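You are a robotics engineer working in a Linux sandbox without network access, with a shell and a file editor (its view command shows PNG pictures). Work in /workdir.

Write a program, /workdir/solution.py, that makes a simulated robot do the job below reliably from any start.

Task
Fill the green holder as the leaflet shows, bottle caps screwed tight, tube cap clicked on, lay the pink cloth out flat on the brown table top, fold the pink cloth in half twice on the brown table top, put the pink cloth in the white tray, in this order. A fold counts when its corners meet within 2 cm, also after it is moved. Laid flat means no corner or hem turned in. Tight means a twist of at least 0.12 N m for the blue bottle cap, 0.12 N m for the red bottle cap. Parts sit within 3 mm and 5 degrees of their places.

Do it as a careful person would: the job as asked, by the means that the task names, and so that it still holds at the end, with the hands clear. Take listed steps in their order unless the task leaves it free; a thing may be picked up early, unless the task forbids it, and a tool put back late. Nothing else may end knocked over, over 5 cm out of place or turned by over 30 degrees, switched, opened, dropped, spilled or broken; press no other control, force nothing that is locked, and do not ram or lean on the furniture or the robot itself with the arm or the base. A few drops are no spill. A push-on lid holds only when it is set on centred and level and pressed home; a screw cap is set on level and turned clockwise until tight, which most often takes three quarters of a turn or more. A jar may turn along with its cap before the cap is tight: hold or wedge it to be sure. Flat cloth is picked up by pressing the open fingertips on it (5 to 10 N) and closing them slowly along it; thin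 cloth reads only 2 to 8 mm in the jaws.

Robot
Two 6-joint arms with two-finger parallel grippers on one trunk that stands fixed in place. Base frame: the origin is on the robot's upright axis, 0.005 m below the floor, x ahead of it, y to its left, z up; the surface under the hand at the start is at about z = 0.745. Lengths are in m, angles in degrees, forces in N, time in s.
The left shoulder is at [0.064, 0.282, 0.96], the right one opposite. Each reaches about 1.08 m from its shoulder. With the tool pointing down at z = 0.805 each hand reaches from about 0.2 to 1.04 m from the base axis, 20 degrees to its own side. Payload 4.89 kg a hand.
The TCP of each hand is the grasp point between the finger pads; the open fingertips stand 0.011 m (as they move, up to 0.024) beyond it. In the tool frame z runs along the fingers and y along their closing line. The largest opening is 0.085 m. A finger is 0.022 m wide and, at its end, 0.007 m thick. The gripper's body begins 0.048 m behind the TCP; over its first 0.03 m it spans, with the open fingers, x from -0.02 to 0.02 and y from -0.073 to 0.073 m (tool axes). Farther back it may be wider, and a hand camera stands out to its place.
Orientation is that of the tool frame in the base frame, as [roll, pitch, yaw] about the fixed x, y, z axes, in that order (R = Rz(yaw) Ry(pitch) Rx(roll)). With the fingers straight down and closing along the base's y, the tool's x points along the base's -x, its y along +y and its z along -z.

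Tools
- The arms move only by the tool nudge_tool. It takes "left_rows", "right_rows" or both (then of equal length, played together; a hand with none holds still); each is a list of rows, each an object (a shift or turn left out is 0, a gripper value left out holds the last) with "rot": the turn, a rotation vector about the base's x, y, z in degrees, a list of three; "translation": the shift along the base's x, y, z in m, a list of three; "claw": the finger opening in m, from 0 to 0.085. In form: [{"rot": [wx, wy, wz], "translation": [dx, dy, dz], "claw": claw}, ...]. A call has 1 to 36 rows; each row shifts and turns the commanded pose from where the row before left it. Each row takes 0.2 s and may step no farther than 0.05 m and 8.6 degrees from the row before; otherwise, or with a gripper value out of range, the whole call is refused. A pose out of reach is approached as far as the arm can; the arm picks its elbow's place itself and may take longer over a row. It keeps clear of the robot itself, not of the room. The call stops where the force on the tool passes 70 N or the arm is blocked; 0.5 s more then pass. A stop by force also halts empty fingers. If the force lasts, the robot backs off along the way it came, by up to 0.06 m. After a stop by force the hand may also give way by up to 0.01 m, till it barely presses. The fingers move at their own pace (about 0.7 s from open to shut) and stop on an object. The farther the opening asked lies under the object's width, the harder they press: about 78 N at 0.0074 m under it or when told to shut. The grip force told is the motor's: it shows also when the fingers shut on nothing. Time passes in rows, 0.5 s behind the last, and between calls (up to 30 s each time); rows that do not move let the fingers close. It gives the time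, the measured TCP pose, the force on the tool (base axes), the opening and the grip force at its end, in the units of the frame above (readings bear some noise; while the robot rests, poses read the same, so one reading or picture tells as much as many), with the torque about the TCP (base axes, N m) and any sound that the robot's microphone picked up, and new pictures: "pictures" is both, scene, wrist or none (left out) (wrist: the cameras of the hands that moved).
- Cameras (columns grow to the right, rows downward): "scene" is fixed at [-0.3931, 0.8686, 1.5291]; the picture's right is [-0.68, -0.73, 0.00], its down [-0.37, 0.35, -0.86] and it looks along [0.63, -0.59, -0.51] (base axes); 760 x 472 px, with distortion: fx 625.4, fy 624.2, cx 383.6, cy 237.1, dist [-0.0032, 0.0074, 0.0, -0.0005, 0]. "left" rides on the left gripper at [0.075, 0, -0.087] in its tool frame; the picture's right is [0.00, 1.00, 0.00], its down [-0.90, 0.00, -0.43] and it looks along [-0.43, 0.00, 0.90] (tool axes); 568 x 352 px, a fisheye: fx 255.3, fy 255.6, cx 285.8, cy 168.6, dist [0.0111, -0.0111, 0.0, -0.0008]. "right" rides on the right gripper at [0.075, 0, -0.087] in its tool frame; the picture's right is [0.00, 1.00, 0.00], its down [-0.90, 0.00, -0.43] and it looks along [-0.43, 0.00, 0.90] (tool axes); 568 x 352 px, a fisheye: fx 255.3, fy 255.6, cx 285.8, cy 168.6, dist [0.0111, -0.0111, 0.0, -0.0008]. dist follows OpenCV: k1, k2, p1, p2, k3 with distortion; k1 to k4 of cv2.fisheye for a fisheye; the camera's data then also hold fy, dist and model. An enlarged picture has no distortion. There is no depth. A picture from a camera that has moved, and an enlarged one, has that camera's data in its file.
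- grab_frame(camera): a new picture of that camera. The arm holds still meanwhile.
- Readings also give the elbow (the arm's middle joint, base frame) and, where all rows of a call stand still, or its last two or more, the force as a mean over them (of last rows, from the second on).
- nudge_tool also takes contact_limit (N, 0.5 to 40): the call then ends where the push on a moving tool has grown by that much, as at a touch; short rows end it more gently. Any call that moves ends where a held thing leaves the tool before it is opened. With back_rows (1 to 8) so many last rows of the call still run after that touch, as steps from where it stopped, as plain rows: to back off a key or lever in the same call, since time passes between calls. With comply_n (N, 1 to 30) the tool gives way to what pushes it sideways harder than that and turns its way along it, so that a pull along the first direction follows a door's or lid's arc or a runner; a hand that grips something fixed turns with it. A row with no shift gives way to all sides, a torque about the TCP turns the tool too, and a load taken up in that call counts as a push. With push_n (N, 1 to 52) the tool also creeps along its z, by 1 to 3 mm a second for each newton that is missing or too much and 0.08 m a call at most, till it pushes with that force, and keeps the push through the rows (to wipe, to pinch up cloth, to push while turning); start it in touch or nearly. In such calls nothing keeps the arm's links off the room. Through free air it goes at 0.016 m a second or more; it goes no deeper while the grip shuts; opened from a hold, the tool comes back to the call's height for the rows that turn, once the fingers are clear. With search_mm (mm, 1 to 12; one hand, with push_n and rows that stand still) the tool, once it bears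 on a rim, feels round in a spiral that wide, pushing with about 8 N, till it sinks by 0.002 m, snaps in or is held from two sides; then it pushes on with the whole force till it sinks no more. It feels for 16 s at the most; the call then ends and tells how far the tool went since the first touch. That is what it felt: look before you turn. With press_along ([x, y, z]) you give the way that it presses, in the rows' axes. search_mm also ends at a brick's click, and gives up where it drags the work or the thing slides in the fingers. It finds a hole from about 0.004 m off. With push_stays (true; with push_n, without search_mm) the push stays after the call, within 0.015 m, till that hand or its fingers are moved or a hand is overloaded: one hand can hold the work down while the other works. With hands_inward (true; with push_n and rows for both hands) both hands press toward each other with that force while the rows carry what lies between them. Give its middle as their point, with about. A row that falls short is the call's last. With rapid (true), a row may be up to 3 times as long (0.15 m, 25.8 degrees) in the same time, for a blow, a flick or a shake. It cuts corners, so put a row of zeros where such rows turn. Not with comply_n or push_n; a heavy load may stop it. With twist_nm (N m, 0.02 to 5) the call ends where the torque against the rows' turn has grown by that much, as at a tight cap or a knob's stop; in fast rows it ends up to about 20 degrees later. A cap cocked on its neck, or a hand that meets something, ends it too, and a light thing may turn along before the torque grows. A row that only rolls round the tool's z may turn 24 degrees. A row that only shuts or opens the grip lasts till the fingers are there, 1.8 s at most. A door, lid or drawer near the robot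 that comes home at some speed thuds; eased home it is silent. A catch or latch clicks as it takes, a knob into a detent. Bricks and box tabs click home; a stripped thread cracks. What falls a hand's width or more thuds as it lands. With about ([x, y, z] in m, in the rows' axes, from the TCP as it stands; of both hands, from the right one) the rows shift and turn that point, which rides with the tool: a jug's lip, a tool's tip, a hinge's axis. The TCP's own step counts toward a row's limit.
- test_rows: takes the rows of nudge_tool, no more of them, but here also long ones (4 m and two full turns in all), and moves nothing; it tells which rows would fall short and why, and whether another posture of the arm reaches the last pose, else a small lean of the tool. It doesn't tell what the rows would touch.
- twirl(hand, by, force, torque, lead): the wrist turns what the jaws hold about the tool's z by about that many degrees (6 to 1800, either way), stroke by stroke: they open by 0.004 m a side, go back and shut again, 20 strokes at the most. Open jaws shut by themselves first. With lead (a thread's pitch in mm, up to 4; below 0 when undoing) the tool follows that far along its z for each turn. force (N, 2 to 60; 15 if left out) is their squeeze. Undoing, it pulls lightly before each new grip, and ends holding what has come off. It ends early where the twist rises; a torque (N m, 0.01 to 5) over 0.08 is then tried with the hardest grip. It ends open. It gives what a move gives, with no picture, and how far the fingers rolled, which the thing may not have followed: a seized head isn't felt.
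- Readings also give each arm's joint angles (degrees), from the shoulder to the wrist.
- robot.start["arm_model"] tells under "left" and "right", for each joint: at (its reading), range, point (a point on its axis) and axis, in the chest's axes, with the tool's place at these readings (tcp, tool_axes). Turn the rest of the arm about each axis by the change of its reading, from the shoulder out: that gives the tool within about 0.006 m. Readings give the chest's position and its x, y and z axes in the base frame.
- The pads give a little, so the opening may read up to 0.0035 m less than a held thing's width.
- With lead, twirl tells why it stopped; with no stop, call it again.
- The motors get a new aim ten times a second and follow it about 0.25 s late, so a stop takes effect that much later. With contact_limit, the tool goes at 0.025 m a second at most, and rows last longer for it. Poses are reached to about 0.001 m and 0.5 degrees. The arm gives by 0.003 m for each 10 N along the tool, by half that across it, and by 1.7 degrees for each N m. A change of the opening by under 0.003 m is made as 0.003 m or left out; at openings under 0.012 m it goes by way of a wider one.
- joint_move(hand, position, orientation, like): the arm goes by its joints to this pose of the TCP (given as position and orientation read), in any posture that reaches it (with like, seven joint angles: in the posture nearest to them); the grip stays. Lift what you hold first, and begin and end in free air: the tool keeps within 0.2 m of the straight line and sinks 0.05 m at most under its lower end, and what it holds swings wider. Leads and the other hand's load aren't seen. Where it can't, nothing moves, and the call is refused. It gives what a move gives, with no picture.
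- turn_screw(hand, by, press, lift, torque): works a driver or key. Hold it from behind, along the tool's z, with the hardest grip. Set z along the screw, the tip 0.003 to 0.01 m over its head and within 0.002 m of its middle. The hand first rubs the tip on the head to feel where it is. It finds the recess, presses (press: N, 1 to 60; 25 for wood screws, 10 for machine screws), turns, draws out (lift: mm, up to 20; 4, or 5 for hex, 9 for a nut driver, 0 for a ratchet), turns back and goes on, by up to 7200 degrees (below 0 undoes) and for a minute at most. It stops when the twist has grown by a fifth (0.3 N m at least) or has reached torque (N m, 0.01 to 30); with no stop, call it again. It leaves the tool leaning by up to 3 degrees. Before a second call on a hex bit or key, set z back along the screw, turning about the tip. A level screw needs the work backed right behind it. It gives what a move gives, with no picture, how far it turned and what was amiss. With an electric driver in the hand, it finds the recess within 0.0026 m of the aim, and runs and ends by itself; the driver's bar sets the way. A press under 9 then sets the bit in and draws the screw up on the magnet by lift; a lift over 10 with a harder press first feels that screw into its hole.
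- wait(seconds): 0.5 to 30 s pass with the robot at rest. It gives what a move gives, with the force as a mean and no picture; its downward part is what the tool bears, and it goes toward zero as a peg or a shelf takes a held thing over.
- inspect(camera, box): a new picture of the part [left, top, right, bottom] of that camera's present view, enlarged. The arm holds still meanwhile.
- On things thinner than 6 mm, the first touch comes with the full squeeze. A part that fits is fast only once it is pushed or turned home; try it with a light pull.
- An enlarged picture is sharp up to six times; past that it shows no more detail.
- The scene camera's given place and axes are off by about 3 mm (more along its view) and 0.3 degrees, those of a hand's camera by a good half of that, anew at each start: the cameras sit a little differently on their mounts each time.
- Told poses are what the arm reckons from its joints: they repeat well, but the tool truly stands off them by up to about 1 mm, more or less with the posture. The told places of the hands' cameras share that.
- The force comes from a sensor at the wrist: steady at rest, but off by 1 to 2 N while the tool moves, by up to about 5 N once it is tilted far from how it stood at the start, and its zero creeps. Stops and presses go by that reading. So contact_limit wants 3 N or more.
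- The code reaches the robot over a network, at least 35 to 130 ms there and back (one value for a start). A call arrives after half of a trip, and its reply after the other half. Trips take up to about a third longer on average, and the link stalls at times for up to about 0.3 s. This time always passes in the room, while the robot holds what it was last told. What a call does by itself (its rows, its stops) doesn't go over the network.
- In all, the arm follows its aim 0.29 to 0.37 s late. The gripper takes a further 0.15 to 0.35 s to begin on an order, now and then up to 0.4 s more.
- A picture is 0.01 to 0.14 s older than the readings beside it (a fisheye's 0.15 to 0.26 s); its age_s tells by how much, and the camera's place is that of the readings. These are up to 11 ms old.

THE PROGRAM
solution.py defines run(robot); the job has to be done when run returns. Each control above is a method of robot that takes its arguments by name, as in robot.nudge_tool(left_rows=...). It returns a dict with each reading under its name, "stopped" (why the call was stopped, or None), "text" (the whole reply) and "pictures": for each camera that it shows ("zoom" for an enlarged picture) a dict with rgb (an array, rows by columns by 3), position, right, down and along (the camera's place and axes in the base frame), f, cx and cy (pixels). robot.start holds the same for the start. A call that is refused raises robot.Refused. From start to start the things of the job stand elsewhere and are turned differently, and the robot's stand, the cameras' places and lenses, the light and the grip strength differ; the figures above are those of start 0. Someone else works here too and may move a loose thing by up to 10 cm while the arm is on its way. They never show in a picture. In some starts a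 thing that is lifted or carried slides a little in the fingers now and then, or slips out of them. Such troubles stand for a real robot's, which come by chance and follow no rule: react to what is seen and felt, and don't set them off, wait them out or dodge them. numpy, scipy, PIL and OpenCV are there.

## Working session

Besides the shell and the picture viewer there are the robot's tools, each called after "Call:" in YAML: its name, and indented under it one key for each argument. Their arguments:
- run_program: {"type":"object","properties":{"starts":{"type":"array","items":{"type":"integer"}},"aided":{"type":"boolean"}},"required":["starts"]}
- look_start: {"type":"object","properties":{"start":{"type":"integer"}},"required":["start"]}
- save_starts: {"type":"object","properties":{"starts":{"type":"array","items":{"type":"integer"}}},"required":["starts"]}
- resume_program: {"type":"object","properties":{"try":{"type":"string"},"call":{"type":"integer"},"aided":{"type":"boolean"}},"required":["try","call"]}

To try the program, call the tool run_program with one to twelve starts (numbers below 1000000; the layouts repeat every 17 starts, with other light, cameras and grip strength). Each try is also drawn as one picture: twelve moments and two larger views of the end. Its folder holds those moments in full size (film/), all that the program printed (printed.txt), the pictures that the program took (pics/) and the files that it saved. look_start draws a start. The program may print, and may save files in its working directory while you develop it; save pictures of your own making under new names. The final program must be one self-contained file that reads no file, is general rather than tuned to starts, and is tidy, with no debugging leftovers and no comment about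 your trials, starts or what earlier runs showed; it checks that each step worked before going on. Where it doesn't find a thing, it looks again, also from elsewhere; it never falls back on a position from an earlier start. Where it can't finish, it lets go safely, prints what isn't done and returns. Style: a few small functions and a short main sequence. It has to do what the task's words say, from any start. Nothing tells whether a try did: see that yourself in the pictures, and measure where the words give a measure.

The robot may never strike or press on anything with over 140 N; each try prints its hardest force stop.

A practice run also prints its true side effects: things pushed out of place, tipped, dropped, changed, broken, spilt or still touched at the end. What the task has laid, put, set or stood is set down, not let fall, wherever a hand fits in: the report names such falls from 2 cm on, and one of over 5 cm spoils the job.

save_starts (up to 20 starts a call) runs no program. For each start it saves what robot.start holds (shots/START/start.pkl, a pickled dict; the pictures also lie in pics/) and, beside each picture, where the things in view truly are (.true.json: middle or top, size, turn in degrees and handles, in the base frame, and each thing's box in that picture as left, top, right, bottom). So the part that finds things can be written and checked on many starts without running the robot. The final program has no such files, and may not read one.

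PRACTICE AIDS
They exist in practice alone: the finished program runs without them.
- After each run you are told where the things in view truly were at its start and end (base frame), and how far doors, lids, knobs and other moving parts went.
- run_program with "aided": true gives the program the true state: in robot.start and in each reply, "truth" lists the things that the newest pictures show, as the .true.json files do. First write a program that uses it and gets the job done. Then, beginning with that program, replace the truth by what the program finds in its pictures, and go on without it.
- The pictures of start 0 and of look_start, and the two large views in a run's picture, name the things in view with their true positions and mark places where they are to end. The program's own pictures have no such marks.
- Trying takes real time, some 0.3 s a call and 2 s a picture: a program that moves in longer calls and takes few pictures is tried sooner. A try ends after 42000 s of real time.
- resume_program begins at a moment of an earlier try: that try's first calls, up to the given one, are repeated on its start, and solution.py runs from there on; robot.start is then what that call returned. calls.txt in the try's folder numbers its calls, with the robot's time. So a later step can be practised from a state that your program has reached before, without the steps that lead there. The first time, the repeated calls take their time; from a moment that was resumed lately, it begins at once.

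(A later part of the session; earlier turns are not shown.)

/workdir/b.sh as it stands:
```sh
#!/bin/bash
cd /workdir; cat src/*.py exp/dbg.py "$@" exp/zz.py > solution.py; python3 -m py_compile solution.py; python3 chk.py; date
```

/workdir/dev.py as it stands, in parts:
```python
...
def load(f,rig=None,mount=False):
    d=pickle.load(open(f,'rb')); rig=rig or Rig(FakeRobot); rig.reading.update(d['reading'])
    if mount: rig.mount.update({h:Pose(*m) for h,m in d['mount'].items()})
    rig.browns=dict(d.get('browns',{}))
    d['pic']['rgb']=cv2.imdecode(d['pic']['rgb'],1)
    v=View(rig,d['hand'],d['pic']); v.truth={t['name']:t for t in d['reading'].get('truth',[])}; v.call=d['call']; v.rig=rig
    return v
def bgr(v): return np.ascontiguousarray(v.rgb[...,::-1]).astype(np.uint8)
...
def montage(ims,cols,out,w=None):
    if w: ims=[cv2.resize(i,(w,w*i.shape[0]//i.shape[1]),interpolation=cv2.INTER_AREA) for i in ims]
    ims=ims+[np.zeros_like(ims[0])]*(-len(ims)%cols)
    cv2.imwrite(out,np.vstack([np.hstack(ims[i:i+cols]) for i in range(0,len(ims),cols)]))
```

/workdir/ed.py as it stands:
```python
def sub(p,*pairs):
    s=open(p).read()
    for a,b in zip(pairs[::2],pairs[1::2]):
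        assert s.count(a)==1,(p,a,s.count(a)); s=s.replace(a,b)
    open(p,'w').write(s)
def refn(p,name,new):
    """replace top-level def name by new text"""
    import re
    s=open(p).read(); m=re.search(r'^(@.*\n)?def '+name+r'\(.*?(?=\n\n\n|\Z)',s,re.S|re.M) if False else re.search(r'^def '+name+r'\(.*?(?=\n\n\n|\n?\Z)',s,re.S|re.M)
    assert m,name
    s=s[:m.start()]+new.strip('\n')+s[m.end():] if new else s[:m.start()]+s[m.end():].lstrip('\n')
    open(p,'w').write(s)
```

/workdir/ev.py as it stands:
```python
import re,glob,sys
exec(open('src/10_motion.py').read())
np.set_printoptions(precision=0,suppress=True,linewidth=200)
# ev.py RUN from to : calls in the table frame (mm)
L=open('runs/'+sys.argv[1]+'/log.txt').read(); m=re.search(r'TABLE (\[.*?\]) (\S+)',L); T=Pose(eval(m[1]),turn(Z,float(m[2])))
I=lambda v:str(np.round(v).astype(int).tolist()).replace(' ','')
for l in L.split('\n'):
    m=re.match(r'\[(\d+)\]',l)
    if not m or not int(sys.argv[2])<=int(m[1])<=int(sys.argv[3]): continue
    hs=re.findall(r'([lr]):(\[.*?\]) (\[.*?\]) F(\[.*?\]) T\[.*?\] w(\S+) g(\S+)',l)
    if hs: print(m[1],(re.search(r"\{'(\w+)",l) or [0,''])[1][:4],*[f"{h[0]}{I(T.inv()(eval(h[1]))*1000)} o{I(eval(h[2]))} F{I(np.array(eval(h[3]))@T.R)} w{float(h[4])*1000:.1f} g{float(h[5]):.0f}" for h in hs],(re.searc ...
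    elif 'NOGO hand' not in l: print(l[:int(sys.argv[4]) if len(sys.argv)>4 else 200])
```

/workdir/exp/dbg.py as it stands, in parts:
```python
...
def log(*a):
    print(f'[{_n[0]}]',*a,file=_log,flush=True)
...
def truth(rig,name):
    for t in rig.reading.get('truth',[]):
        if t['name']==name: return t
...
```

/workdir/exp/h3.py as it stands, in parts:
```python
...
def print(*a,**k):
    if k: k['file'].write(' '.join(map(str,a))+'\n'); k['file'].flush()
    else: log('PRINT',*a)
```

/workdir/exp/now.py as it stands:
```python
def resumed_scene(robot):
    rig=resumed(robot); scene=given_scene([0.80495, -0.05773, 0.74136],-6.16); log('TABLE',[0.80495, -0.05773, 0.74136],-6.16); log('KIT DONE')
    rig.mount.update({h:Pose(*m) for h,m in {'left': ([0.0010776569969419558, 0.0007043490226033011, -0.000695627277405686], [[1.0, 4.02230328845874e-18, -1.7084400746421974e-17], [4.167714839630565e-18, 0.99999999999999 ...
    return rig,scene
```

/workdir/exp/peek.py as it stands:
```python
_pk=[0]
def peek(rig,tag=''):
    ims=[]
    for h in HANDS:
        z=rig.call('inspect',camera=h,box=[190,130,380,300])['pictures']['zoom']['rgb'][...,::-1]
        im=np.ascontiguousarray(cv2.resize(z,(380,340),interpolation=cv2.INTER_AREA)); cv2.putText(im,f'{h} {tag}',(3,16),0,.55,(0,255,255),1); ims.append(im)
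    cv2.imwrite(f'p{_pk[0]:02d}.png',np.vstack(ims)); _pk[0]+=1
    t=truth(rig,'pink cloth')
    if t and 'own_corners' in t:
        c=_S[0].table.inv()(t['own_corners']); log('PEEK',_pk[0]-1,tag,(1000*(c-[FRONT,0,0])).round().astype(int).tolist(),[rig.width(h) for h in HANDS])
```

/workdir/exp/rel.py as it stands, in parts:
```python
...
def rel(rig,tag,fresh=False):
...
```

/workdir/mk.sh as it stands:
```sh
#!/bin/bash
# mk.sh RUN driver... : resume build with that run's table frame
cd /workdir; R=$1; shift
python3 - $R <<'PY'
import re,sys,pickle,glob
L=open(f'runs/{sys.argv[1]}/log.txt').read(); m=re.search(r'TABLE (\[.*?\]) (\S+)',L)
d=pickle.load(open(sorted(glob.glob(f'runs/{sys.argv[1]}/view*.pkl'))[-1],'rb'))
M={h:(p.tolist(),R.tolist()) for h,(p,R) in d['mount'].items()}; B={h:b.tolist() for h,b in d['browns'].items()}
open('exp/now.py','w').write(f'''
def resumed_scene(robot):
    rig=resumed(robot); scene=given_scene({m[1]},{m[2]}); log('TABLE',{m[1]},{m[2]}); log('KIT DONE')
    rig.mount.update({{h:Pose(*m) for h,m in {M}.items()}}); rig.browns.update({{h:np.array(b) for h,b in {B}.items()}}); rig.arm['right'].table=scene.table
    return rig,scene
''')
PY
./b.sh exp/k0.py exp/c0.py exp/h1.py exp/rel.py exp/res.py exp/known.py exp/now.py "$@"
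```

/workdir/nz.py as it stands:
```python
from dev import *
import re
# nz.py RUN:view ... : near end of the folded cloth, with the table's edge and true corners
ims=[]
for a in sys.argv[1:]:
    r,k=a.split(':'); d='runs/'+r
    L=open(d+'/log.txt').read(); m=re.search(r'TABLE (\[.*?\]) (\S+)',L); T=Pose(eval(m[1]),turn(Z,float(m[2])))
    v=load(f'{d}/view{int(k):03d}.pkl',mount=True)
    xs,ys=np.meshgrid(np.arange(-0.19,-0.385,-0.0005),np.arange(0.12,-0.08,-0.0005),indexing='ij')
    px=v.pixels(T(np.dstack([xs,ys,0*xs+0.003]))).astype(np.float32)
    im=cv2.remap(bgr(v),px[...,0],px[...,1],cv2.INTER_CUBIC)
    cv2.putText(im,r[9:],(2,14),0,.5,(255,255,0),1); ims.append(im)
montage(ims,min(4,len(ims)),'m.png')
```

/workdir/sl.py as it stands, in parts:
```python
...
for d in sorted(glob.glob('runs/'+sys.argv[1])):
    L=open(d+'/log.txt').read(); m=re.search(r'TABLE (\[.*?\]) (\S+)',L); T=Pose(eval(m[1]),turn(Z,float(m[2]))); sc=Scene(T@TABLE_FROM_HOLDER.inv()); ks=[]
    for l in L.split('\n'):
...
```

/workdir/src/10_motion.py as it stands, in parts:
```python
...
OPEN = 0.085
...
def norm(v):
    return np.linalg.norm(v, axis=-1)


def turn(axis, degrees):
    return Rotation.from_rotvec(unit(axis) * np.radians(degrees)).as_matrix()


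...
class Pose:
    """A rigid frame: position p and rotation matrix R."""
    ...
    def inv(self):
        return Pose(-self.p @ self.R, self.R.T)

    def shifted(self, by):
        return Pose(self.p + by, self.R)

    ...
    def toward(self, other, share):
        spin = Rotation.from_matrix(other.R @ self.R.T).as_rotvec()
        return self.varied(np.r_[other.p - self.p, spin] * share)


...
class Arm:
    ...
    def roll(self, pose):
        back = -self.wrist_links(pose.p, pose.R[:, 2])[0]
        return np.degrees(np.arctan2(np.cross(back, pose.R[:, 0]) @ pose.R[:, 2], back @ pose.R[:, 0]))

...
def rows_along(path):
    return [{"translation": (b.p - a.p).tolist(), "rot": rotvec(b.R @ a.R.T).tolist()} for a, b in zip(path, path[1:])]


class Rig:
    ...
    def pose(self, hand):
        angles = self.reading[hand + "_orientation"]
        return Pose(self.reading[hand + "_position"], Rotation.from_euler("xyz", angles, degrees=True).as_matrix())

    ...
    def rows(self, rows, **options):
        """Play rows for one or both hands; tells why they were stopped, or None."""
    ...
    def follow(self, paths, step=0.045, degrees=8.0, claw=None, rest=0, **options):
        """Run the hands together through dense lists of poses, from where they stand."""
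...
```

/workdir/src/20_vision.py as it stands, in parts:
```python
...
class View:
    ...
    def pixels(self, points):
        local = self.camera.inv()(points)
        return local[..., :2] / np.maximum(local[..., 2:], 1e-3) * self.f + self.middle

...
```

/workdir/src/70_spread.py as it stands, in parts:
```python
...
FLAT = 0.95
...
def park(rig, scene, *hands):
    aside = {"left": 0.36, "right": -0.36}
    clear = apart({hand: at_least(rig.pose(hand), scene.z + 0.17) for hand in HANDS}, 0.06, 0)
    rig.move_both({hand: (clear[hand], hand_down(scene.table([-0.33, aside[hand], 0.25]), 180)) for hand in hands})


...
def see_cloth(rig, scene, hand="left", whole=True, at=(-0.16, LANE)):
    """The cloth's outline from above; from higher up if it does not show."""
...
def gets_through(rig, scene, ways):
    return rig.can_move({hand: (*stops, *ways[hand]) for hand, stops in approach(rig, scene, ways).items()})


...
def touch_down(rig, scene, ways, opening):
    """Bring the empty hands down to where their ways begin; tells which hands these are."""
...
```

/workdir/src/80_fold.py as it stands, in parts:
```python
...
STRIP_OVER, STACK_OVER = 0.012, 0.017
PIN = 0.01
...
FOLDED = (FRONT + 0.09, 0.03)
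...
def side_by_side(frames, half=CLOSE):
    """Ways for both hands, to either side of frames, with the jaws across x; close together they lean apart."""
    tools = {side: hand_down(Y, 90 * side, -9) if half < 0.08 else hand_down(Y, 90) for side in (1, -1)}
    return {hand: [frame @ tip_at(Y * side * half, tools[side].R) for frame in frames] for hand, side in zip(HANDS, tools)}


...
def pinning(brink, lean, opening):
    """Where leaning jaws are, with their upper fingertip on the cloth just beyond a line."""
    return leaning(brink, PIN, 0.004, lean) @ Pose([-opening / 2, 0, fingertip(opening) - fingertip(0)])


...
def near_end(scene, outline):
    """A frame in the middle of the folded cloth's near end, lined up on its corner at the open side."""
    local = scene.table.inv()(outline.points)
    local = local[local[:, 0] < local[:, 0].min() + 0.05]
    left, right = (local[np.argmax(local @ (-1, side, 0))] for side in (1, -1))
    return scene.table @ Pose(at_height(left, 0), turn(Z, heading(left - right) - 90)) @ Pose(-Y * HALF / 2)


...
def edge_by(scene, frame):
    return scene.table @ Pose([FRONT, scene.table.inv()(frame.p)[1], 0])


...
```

View /workdir/m.png

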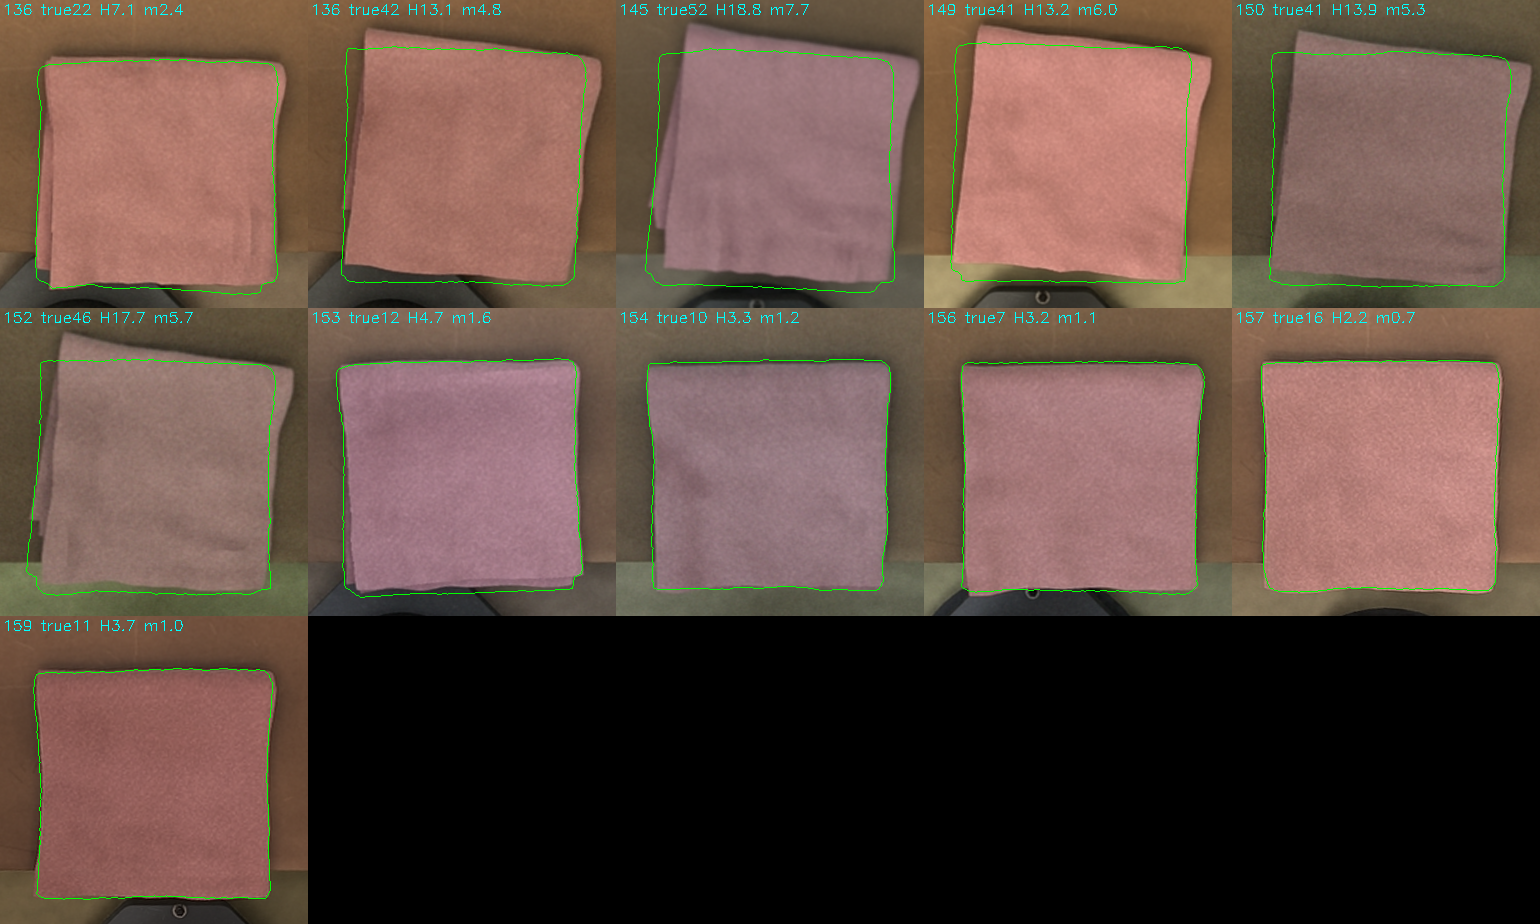

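```bash
cd /workdir && cat > exp/k3.py <<'E'
def tow(rig,scene,o,side=0.7):
    brink = near_end(scene, o) @ Pose(X * STACK_OVER)
    edge=edge_by(scene,brink); d=edge.inv()(brink.p)[0]; edge=edge@Pose(-Y*d*side)
    for lean in (45,40,35,30):
        opening=float(d+2*PIN)/np.cos(np.radians(lean))
        ways={'right':side_by_side([pinning(brink.toward(edge,s),lean,opening) for s in np.linspace(0,1,9)])['right']}
        if opening<OPEN and gets_through(rig,scene,{'right':ways['right'][::8]}): break
    log('TOW',lean,d)
    park(rig,scene,'left')
    touch_down(rig,scene,ways,opening)
    rig.rows({'right':[{}]*3+rows_along(ways['right'])},push_n=9,press_along=[0,0,-1]); peek(rig,'towed')
    p=rig.pose('right'); rig.follow({'right':[p.shifted(b) for b in (Z*0.012,edge.R@(-0.02,0,0.02),edge.R@(-0.02,0,0.1))]},step=0.015); park(rig,scene,'right')
def run(robot):
    rig,scene=resumed_scene(robot); rig.strength=90
    o=see_cloth(rig,scene,at=FOLDED); rel(rig,'fold2')
    tow(rig,scene,o)
    o=see_cloth(rig,scene,at=FOLDED); rel(rig,'slid'); near_end(scene,o)
E
./mk.sh 090_start149 exp/peek.py exp/k3.py
```

```text
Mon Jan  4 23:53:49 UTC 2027
```

Call:
resume_program:
  try: "runs/090_start149"
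  call: 275
  aided: true

```text
start 149: the program ran to its end; ended at 766 s after 16 calls; force stops 0; side effects: none; picture: runs/101_start149/film.png
truly, at the start (base frame, m): cleaner dropper bottle middle [0.604, 0.262, 0.789], turned -149.0 degrees; anti-static dropper bottle middle [0.671, 0.325, 0.789], turned -177.0 degrees; yellow dusting brush middle [0.598, 0.366, 0.756], turned 97.0 degrees; purple swab tube middle [0.551, 0.219, 0.785], turned 72.0 degrees; orange dust blower middle [0.752, 0.046, 0.795], turned 166.0 degrees; teal polishing block middle [0.63, 0.173, 0.775], turned 75.0 degrees; blue bottle cap middle [0.599, 0.01, 0.76], turned -170.0 degrees; red bottle cap middle [0.692, 0.416, 0.76], turned -81.0 degrees; white tube cap middle [0.687, 0.188, 0.757], turned -20.0 degrees; pink cloth middle [0.757, -0.096, 0.766], its own corners [[0.779, -0.035, 0.75], [0.811, -0.137, 0.753], [0.783, -0.221, 0.75], [0.697, -0.071, 0.75]], 27% lying open; brown table top top [0.813, -0.1, 0.749], turned -90.0 degrees; tray top [0.661, -0.429, 0.753], turned -90.0 degrees; white tray middle [0.661, -0.429, 0.759], turned -90.0 degrees
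truly, at the end (base frame, m): cleaner dropper bottle middle [0.756, 0.313, 0.793], turned -92.0 degrees; anti-static dropper bottle middle [0.755, 0.268, 0.793], turned 87.0 degrees; yellow dusting brush middle [0.756, 0.234, 0.81], turned 58.0 degrees; purple swab tube middle [0.755, 0.204, 0.789], turned 4.0 degrees; orange dust blower middle [0.754, 0.161, 0.799], turned 122.0 degrees; teal polishing block middle [0.754, 0.114, 0.779], turned 89.0 degrees; blue bottle cap middle [0.756, 0.313, 0.827], turned -48.0 degrees; red bottle cap middle [0.755, 0.268, 0.827], turned 174.0 degrees; white tube cap middle [0.755, 0.204, 0.823], turned -100.0 degrees; pink cloth middle [0.532, -0.099, 0.753], its own corners [[0.466, -0.025, 0.76], [0.474, -0.019, 0.75], [0.467, -0.025, 0.754], [0.472, -0.023, 0.755]], 26% lying open; brown table top top [0.813, -0.1, 0.749], turned -90.0 degrees; tray top [0.661, -0.429, 0.753], turned -90.0 degrees; white tray middle [0.661, -0.429, 0.759], turned -90.0 degrees; wiping kit leaflet middle [0.98, -0.019, 0.881], turned -74.0 degrees
```

```bash
cd /workdir; grep -E "PEEK|REL|NEAREND|SPINE|TOW" runs/101_start149/log.txt; python3 nz.py 101_start149:0 101_start149:1; python3 - <<'E'
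import cv2,numpy as np
a=cv2.imread('m.png'); b=cv2.resize(cv2.imread('runs/101_start149/p00.png')[340:],(436,a.shape[0])); cv2.imwrite('m.png',np.hstack([a,b]))
E
```

```text
[2] REL fold2 [[-2, 1, -5], [-8, -5, -2], [6, 3, 0], [3, 2, 6]] max 16 [-0.3266  0.0944]
[2] NEAREND [[-334.0, 87.0], [-329.0, -63.0]]
[4] TOW 40 0.03339590818655569
[9] REL slid [[4, 4, -5], [-3, -2, -2], [2, 0, 1], [-3, -1, 6]] max 13 [-0.3433  0.0773]
[11] PEEK 0 towed [[2, 75, 12], [9, 81, 2], [2, 75, 5], [7, 77, 7]] [0.0853, 0.0708]
[15] REL slid [[4, 4, -5], [-3, -2, -1], [2, 0, 0], [-4, -2, 5]] max 14 [-0.3435  0.0771]
[15] NEAREND [[-349.0, 74.0], [-357.0, -76.0]]
```

View /workdir/m.png

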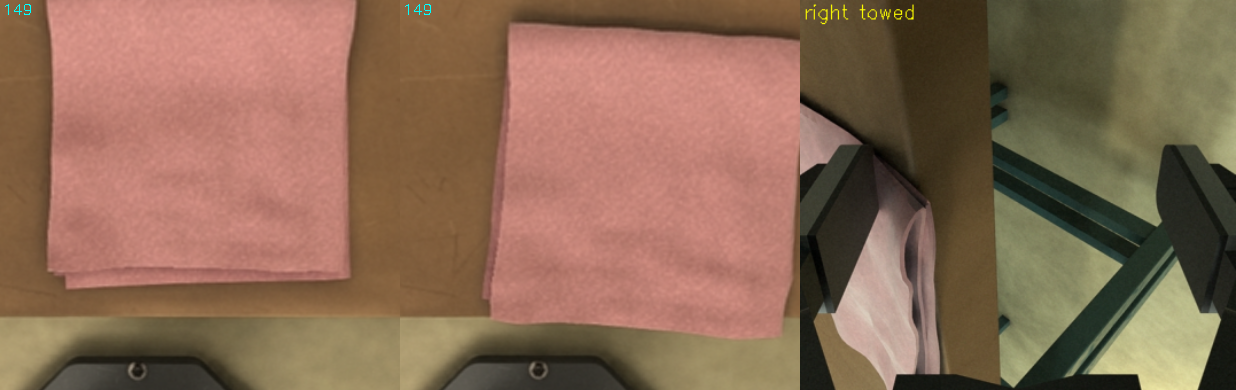

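```bash
cd /workdir && python3 - <<'E'
from ed import *
sub('exp/k3.py',"side=0.7):","side=1.4,half=0.068):","for s in np.linspace(0,1,9)])['right']","for s in np.linspace(0,1,9)],half)['right']")
E
./mk.sh 090_start149 exp/peek.py exp/k3.py; sed -i 's/np.arange(0.12,-0.08,-0.0005)/np.arange(0.12,-0.12,-0.0006)/; s/np.arange(-0.19,-0.385,-0.0005)/np.arange(-0.16,-0.385,-0.0006)/' nz.py
```

```text
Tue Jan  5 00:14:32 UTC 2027
```

Call:
resume_program:
  try: "runs/090_start149"
  call: 275
  aided: true

```text
start 149: the program ran to its end; ended at 763 s after 16 calls; force stops 0; side effects: none; picture: runs/102_start149/film.png
truly, at the start (base frame, m): cleaner dropper bottle middle [0.604, 0.262, 0.789], turned -149.0 degrees; anti-static dropper bottle middle [0.671, 0.325, 0.789], turned -177.0 degrees; yellow dusting brush middle [0.598, 0.366, 0.756], turned 97.0 degrees; purple swab tube middle [0.551, 0.219, 0.785], turned 72.0 degrees; orange dust blower middle [0.752, 0.046, 0.795], turned 166.0 degrees; teal polishing block middle [0.63, 0.173, 0.775], turned 75.0 degrees; blue bottle cap middle [0.599, 0.01, 0.76], turned -170.0 degrees; red bottle cap middle [0.692, 0.416, 0.76], turned -81.0 degrees; white tube cap middle [0.687, 0.188, 0.757], turned -20.0 degrees; pink cloth middle [0.757, -0.096, 0.766], its own corners [[0.779, -0.035, 0.75], [0.811, -0.137, 0.753], [0.783, -0.221, 0.75], [0.697, -0.071, 0.75]], 27% lying open; brown table top top [0.813, -0.1, 0.749], turned -90.0 degrees; tray top [0.661, -0.429, 0.753], turned -90.0 degrees; white tray middle [0.661, -0.429, 0.759], turned -90.0 degrees
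truly, at the end (base frame, m): cleaner dropper bottle middle [0.756, 0.313, 0.793], turned -92.0 degrees; anti-static dropper bottle middle [0.755, 0.268, 0.793], turned 87.0 degrees; yellow dusting brush middle [0.756, 0.234, 0.81], turned 58.0 degrees; purple swab tube middle [0.755, 0.204, 0.789], turned 4.0 degrees; orange dust blower middle [0.754, 0.161, 0.799], turned 122.0 degrees; teal polishing block middle [0.754, 0.114, 0.779], turned 89.0 degrees; blue bottle cap middle [0.756, 0.313, 0.827], turned -48.0 degrees; red bottle cap middle [0.755, 0.268, 0.827], turned 174.0 degrees; white tube cap middle [0.755, 0.204, 0.823], turned -100.0 degrees; pink cloth middle [0.525, -0.113, 0.753], its own corners [[0.438, -0.058, 0.755], [0.47, -0.033, 0.75], [0.463, -0.039, 0.753], [0.446, -0.054, 0.749]], 28% lying open; brown table top top [0.813, -0.1, 0.749], turned -90.0 degrees; tray top [0.661, -0.429, 0.753], turned -90.0 degrees; white tray middle [0.661, -0.429, 0.759], turned -90.0 degrees; wiping kit leaflet middle [0.98, -0.019, 0.881], turned -74.0 degrees
```

```bash
cd /workdir && cat > tw.sh <<'E'
grep -E "PEEK|REL|NEAREND|SPINE|TOW" runs/$1/log.txt; python3 nz.py $1:0 $1:1; python3 - $1 <<'P'
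import cv2,numpy as np,sys
a=cv2.imread('m.png'); b=cv2.resize(cv2.imread(f'runs/{sys.argv[1]}/p00.png')[340:],(420,a.shape[0])); cv2.imwrite('m.png',np.hstack([a,b]))
P
E
bash tw.sh 102_start149; python3 ev.py 102_start149 6 8
```

```text
[2] REL fold2 [[-2, 1, -5], [-8, -5, -2], [6, 3, 0], [3, 2, 6]] max 16 [-0.3266  0.0944]
[2] NEAREND [[-326.0, 95.0], [-329.0, -55.0]]
[4] TOW 40 0.03757173735036112
[9] REL slid [[15, 13, -2], [8, 7, 1], [-8, -8, -3], [-16, -12, 3]] max 40 [-0.3584  0.0545]
[11] PEEK 0 towed [[-26, 43, 7], [5, 67, 2], [-2, 61, 5], [-18, 47, 2]] [0.0853, 0.076]
[15] REL slid [[16, 13, -2], [9, 7, 1], [-8, -8, -3], [-16, -12, 3]] max 41 [-0.3589  0.054 ]
[15] NEAREND [[-378.0, 40.0], [-358.0, -109.0]]
6  r[-340,-53,21] o[-140,7,-85] F[-1,-1,2] w75.6 g0 
7 cont r[-339,-52,-8] o[-140,7,-85] F[-1,-1,2] w75.6 g0 
8 push r[-375,-102,-13] o[-139,7,-84] F[3,4,9] w76.0 g5 
[8] LEAN 0
```

View /workdir/m.png

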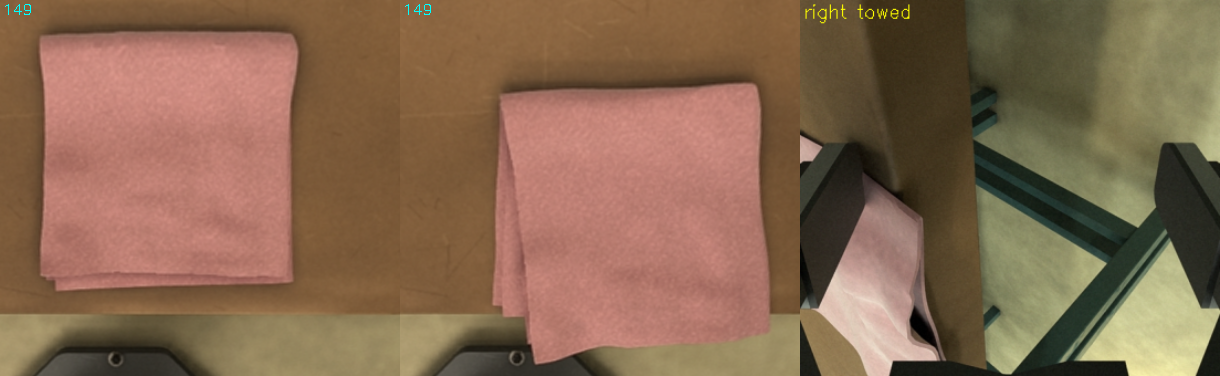

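```bash
cd /workdir && cat > fz.py <<'E'
from dev import *
import re
# fz.py RUN:call ... : the flat cloth and the strip around the fold1 at that call
top=[];bot=[]
for a in sys.argv[1:]:
    r,c=a.split(':'); d='runs/'+r
    L=open(d+'/log.txt').read(); m=re.search(r'TABLE (\[.*?\]) (\S+)',L); T=Pose(eval(m[1]),turn(Z,float(m[2])))
    ks=[int(k) for n,k in re.findall(r'\[(\d+)\] OUTLINE v (\d+)',L) if int(n)<=int(c)][-2:]
    for k,row,(y0,y1) in zip(ks,(top,bot),((0.18,-0.22),(0.18,-0.1))):
        v=load(f'{d}/view{int(k):03d}.pkl',mount=True)
        xs,ys=np.meshgrid(np.arange(0.02,-0.385,-0.0009),np.arange(y0,y1,-0.0009),indexing='ij')
        src=bgr(v)
        for p in v.truth['pink cloth']['own_corners']: cv2.circle(src,tuple(map(int,v.pixels(np.array(p)))),2,(255,0,0),-1)
        px=v.pixels(T(np.dstack([xs,ys,0*xs+0.003]))).astype(np.float32)
        im=cv2.remap(src,px[...,0],px[...,1],cv2.INTER_CUBIC); im=(np.clip((im/255.)**.8*1.2,0,1)*255).astype(np.uint8)
        cv2.putText(im,r[9:],(2,14),0,.5,(255,255,0),1); row.append(im)
montage([np.hstack(p) for p in zip(top,bot)],2,'m.png')
E
python3 fz.py 096_start145:533 096_start154:378 096_start152:386 096_start155:398; grep -B3 "FLAT" runs/096_start145/log.txt runs/096_start154/log.txt runs/096_start152/log.txt | grep -E "CLOTH|OUTLINE" | cut -c 10-420
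```

```text
start145/log.txt-[270] OUTLINE v 39 area 0.982 edges [0.303, 0.303, 0.303, 0.302] [([-0.006, 0.134], 84, 2.9, [300, 301]), ([-0.308, 0.149], 81, 1.9, [300, 301]), ([-0.021, -0.168], 94, 2.0, [299, 301]), ([-0.324, -0.153], 93, 2.8, [302, 300])]
start145/log.txt-[270] CLOTH  [[-0.023, -0.165, 0.005], [-0.008, 0.128, 0.002], [-0.305, 0.146, 0.002], [-0.318, -0.151, 0.002]] 0.98 0.749
start145/log.txt-[520] OUTLINE v 64 area 0.941 edges [0.298, 0.301, 0.299, 0.276] [([-0.282, -0.184], 90, 1.5, [298, 276]), ([-0.019, 0.137], 94, 2.0, [213, 301]), ([0.015, -0.162], 97, 1.9, [300, 298]), ([-0.314, 0.09], 94, 2.9, [277, 96])]
start145/log.txt-[520] CLOTH  [[-0.022, 0.133, 0.007], [-0.307, 0.074, 0.002], [-0.279, -0.181, 0.002], [0.014, -0.16, 0.002]] 0.93 0.754
start154/log.txt-[365] OUTLINE v 60 area 0.956 edges [0.299, 0.301, 0.303, 0.278] [([-0.287, -0.197], 83, 1.3, [280, 299]), ([-0.011, 0.121], 85, 3.2, [300, 285]), ([-0.312, 0.101], 95, 1.7, [298, 299]), ([-0.009, -0.182], 105, 1.1, [26, 280])]
start154/log.txt-[365] CLOTH  [[-0.017, 0.118, 0.009], [-0.017, -0.164, 0.017], [-0.284, -0.194, 0.006], [-0.31, 0.098, 0.002]] 0.96 0.765
start154/log.txt-[498] OUTLINE v 73 area 0.972 edges [0.303, 0.3, 0.303, 0.293] [([-0.316, -0.144], 88, 1.8, [303, 298]), ([-0.013, -0.15], 92, 1.7, [301, 304]), ([-0.308, 0.156], 77, 1.9, [299, 291]), ([-0.015, 0.154], 91, 2.9, [292, 302])]
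start154/log.txt-[498] CLOTH  [[-0.015, -0.146, 0.002], [-0.02, 0.15, 0.002], [-0.304, 0.153, 0.003], [-0.31, -0.138, 0.015]] 0.95 0.759
start152/log.txt-[230] OUTLINE v 36 area 0.977 edges [0.303, 0.298, 0.304, 0.299] [([-0.318, 0.13], 86, 1.1, [301, 299]), ([-0.036, -0.184], 84, 1.6, [301, 298]), ([-0.334, -0.173], 82, 1.8, [299, 302]), ([-0.019, 0.119], 89, 3.0, [300, 300])]
start152/log.txt-[230] CLOTH  [[-0.018, 0.116, 0.001], [-0.037, -0.179, 0.011], [-0.33, -0.171, 0.004], [-0.316, 0.125, 0.001]] 0.99 0.76
start152/log.txt-[373] OUTLINE v 50 area 0.952 edges [0.298, 0.296, 0.29, 0.297] [([-0.335, -0.177], 85, 1.1, [288, 299]), ([-0.308, 0.12], 77, 0.8, [299, 296]), ([-0.014, 0.084], 92, 2.1, [296, 295]), ([-0.047, -0.211], 92, 3.4, [297, 290])]
start152/log.txt-[373] CLOTH  [[-0.015, 0.082, 0.001], [-0.051, -0.204, 0.014], [-0.331, -0.175, 0.005], [-0.306, 0.116, 0.004]] 0.96 0.763
```

View /workdir/m.png

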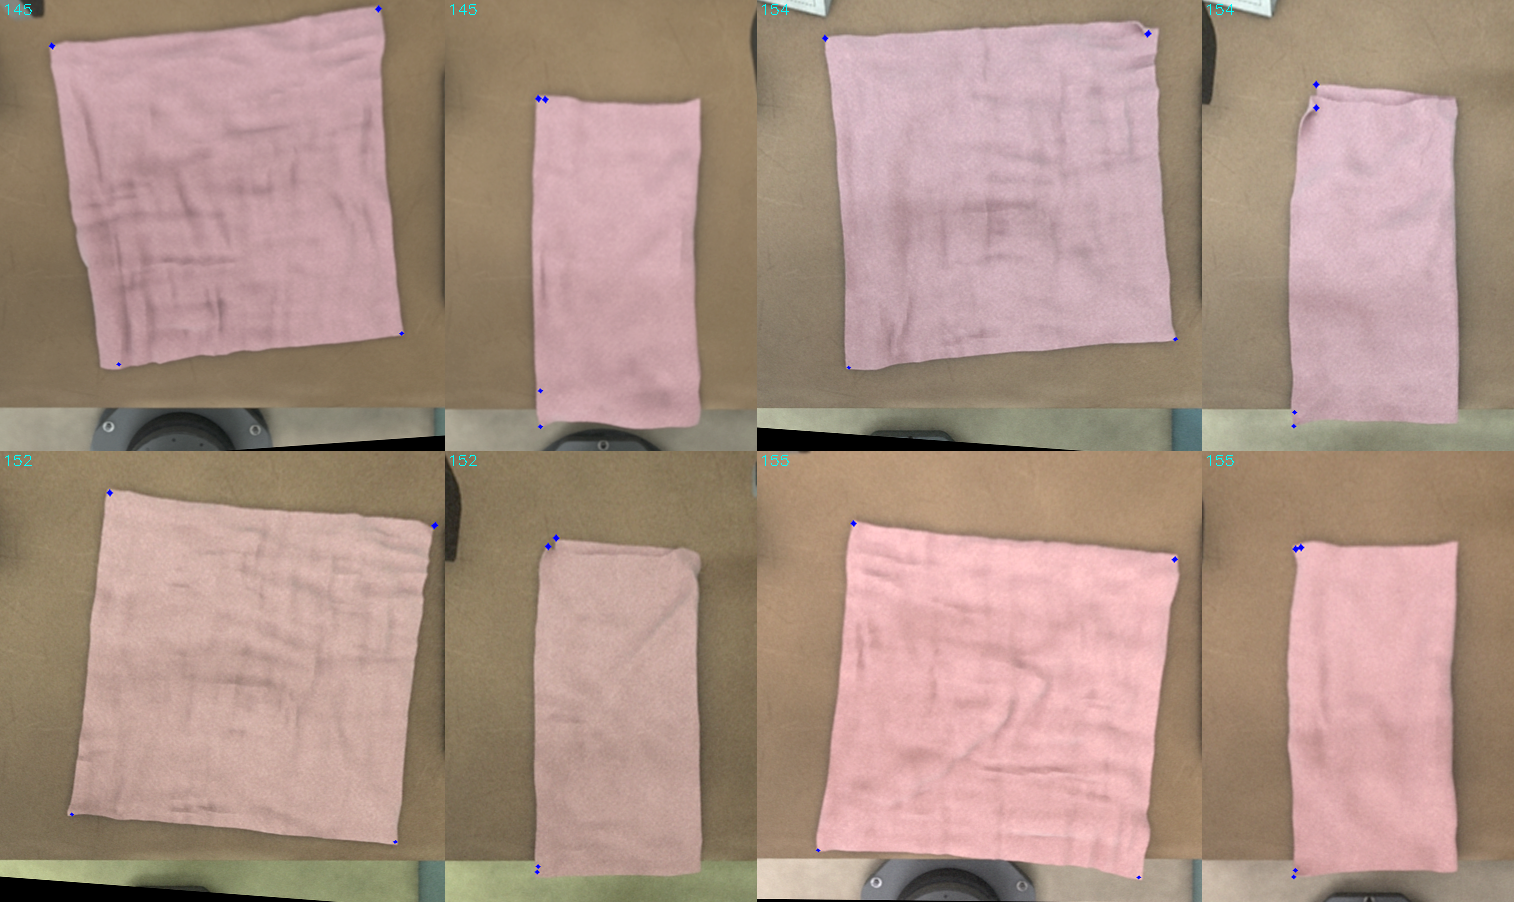

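```bash
cd /workdir && cat > fl.py <<'E'
import re,glob,sys,numpy as np
rows=[]
for f in sorted(sum((glob.glob('runs/'+g+'/log.txt') for g in sys.argv[1:]),[])):
    cur=None
    for l in open(f):
        m=re.search(r'OUTLINE v (\d+) area (\S+) edges (\[.*?\])',l)
        if m: v,area,ed=int(m[1]),float(m[2]),eval(m[3])
        m=re.search(r'CLOTH\s+(\[\[.*\]\]) (\S+)',l)
        if m: c=np.array(eval(m[1])); lo=float(m[2])
        if re.search(r'\] FLAT ',l) and len(ed)>=4:
            s=np.linalg.norm((c-np.roll(c,1,0))[:,:2],axis=1); cur=[f[5:-8],v,area,lo,int(1000*min(ed[:4])),int(1000*s.min()),int(1000*c[:,2].max()),'']; rows.append(cur)
        m=re.search(r'REL fold1 (\[\[.*\]\])',l)
        if m and cur: cur[-1]=int(np.linalg.norm(np.array(eval(m[1]))[:,:2],axis=1).max())
for r in sorted(rows,key=lambda r:r[4]): print(*r)
E
python3 fl.py '083*' '090*' '096*' | awk '{printf "%-62s%s", $0, (NR%2?"":"\n")}'
```

```text
096_start145 64 0.941 0.93 276 256 7 32                       096_start154 60 0.956 0.96 278 268 17 28                      
096_start136 36 0.958 0.97 289 283 8 8                        096_start150 42 0.965 0.97 289 289 11 6                       
096_start152 50 0.952 0.96 290 281 14 15                      096_start154 73 0.972 0.95 293 284 15 4                       
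096_start155 36 0.952 0.95 294 288 10 6                       083_start102 50 0.955 0.95 295 288 14 8                       
083_start19 55 0.964 0.97 295 283 15 7                        096_start155 50 0.95 0.94 295 287 11 4                        
096_start159 40 0.949 0.95 295 290 6 4                        083_start19 37 0.956 0.96 296 290 6 3                         
083_start28 48 0.965 0.95 296 286 10 7                        090_start142 47 0.958 0.96 296 287 15 6                       
090_start144 37 0.981 0.98 296 292 6 3                        090_start137 57 0.954 0.95 297 289 3 7                        
090_start140 36 0.963 0.97 297 290 6 5                        083_start22 40 0.974 0.97 298 292 9 4                         
090_start151 38 0.982 0.98 298 292 8 3                        096_start136 54 0.971 0.97 298 291 7 6                        
096_start149 44 0.976 0.98 298 292 17 6                       096_start150 55 0.968 0.96 298 291 13 4                       
096_start152 36 0.977 0.99 298 293 11 6                       096_start156 35 0.984 0.99 298 293 9 3                        
083_start24 40 0.975 0.97 299 291 11 6                        083_start29 40 0.985 0.99 299 292 9 4                         
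090_start139 41 0.987 0.99 299 294 6 3                        090_start152 39 0.979 0.99 299 295 6 4                        
096_start153 46 0.981 0.98 299 292 6 4                        096_start157 44 0.978 0.98 299 295 4 14                       
083_start23 41 0.966 0.96 300 288 6 5                         090_start145 46 0.971 0.96 300 293 4 4                        
090_start149 61 0.984 0.98 300 294 7 3                        090_start152 55 0.979 0.99 300 294 4 8                        
083_start21 46 0.989 0.99 301 292 4 2                         090_start136 38 0.989 0.99 301 294 10 3                       
090_start149 37 0.995 0.99 301 295 10 1                       090_start145 59 0.985 0.98 302 294 9 2                        
090_start148 37 0.987 0.99 302 294 5 2                        096_start145 39 0.982 0.98 302 293 5 2                        
096_start149 58 0.994 0.97 302 294 6 3                        090_start145 37 0.985 0.99 303 295 5 3                        
```

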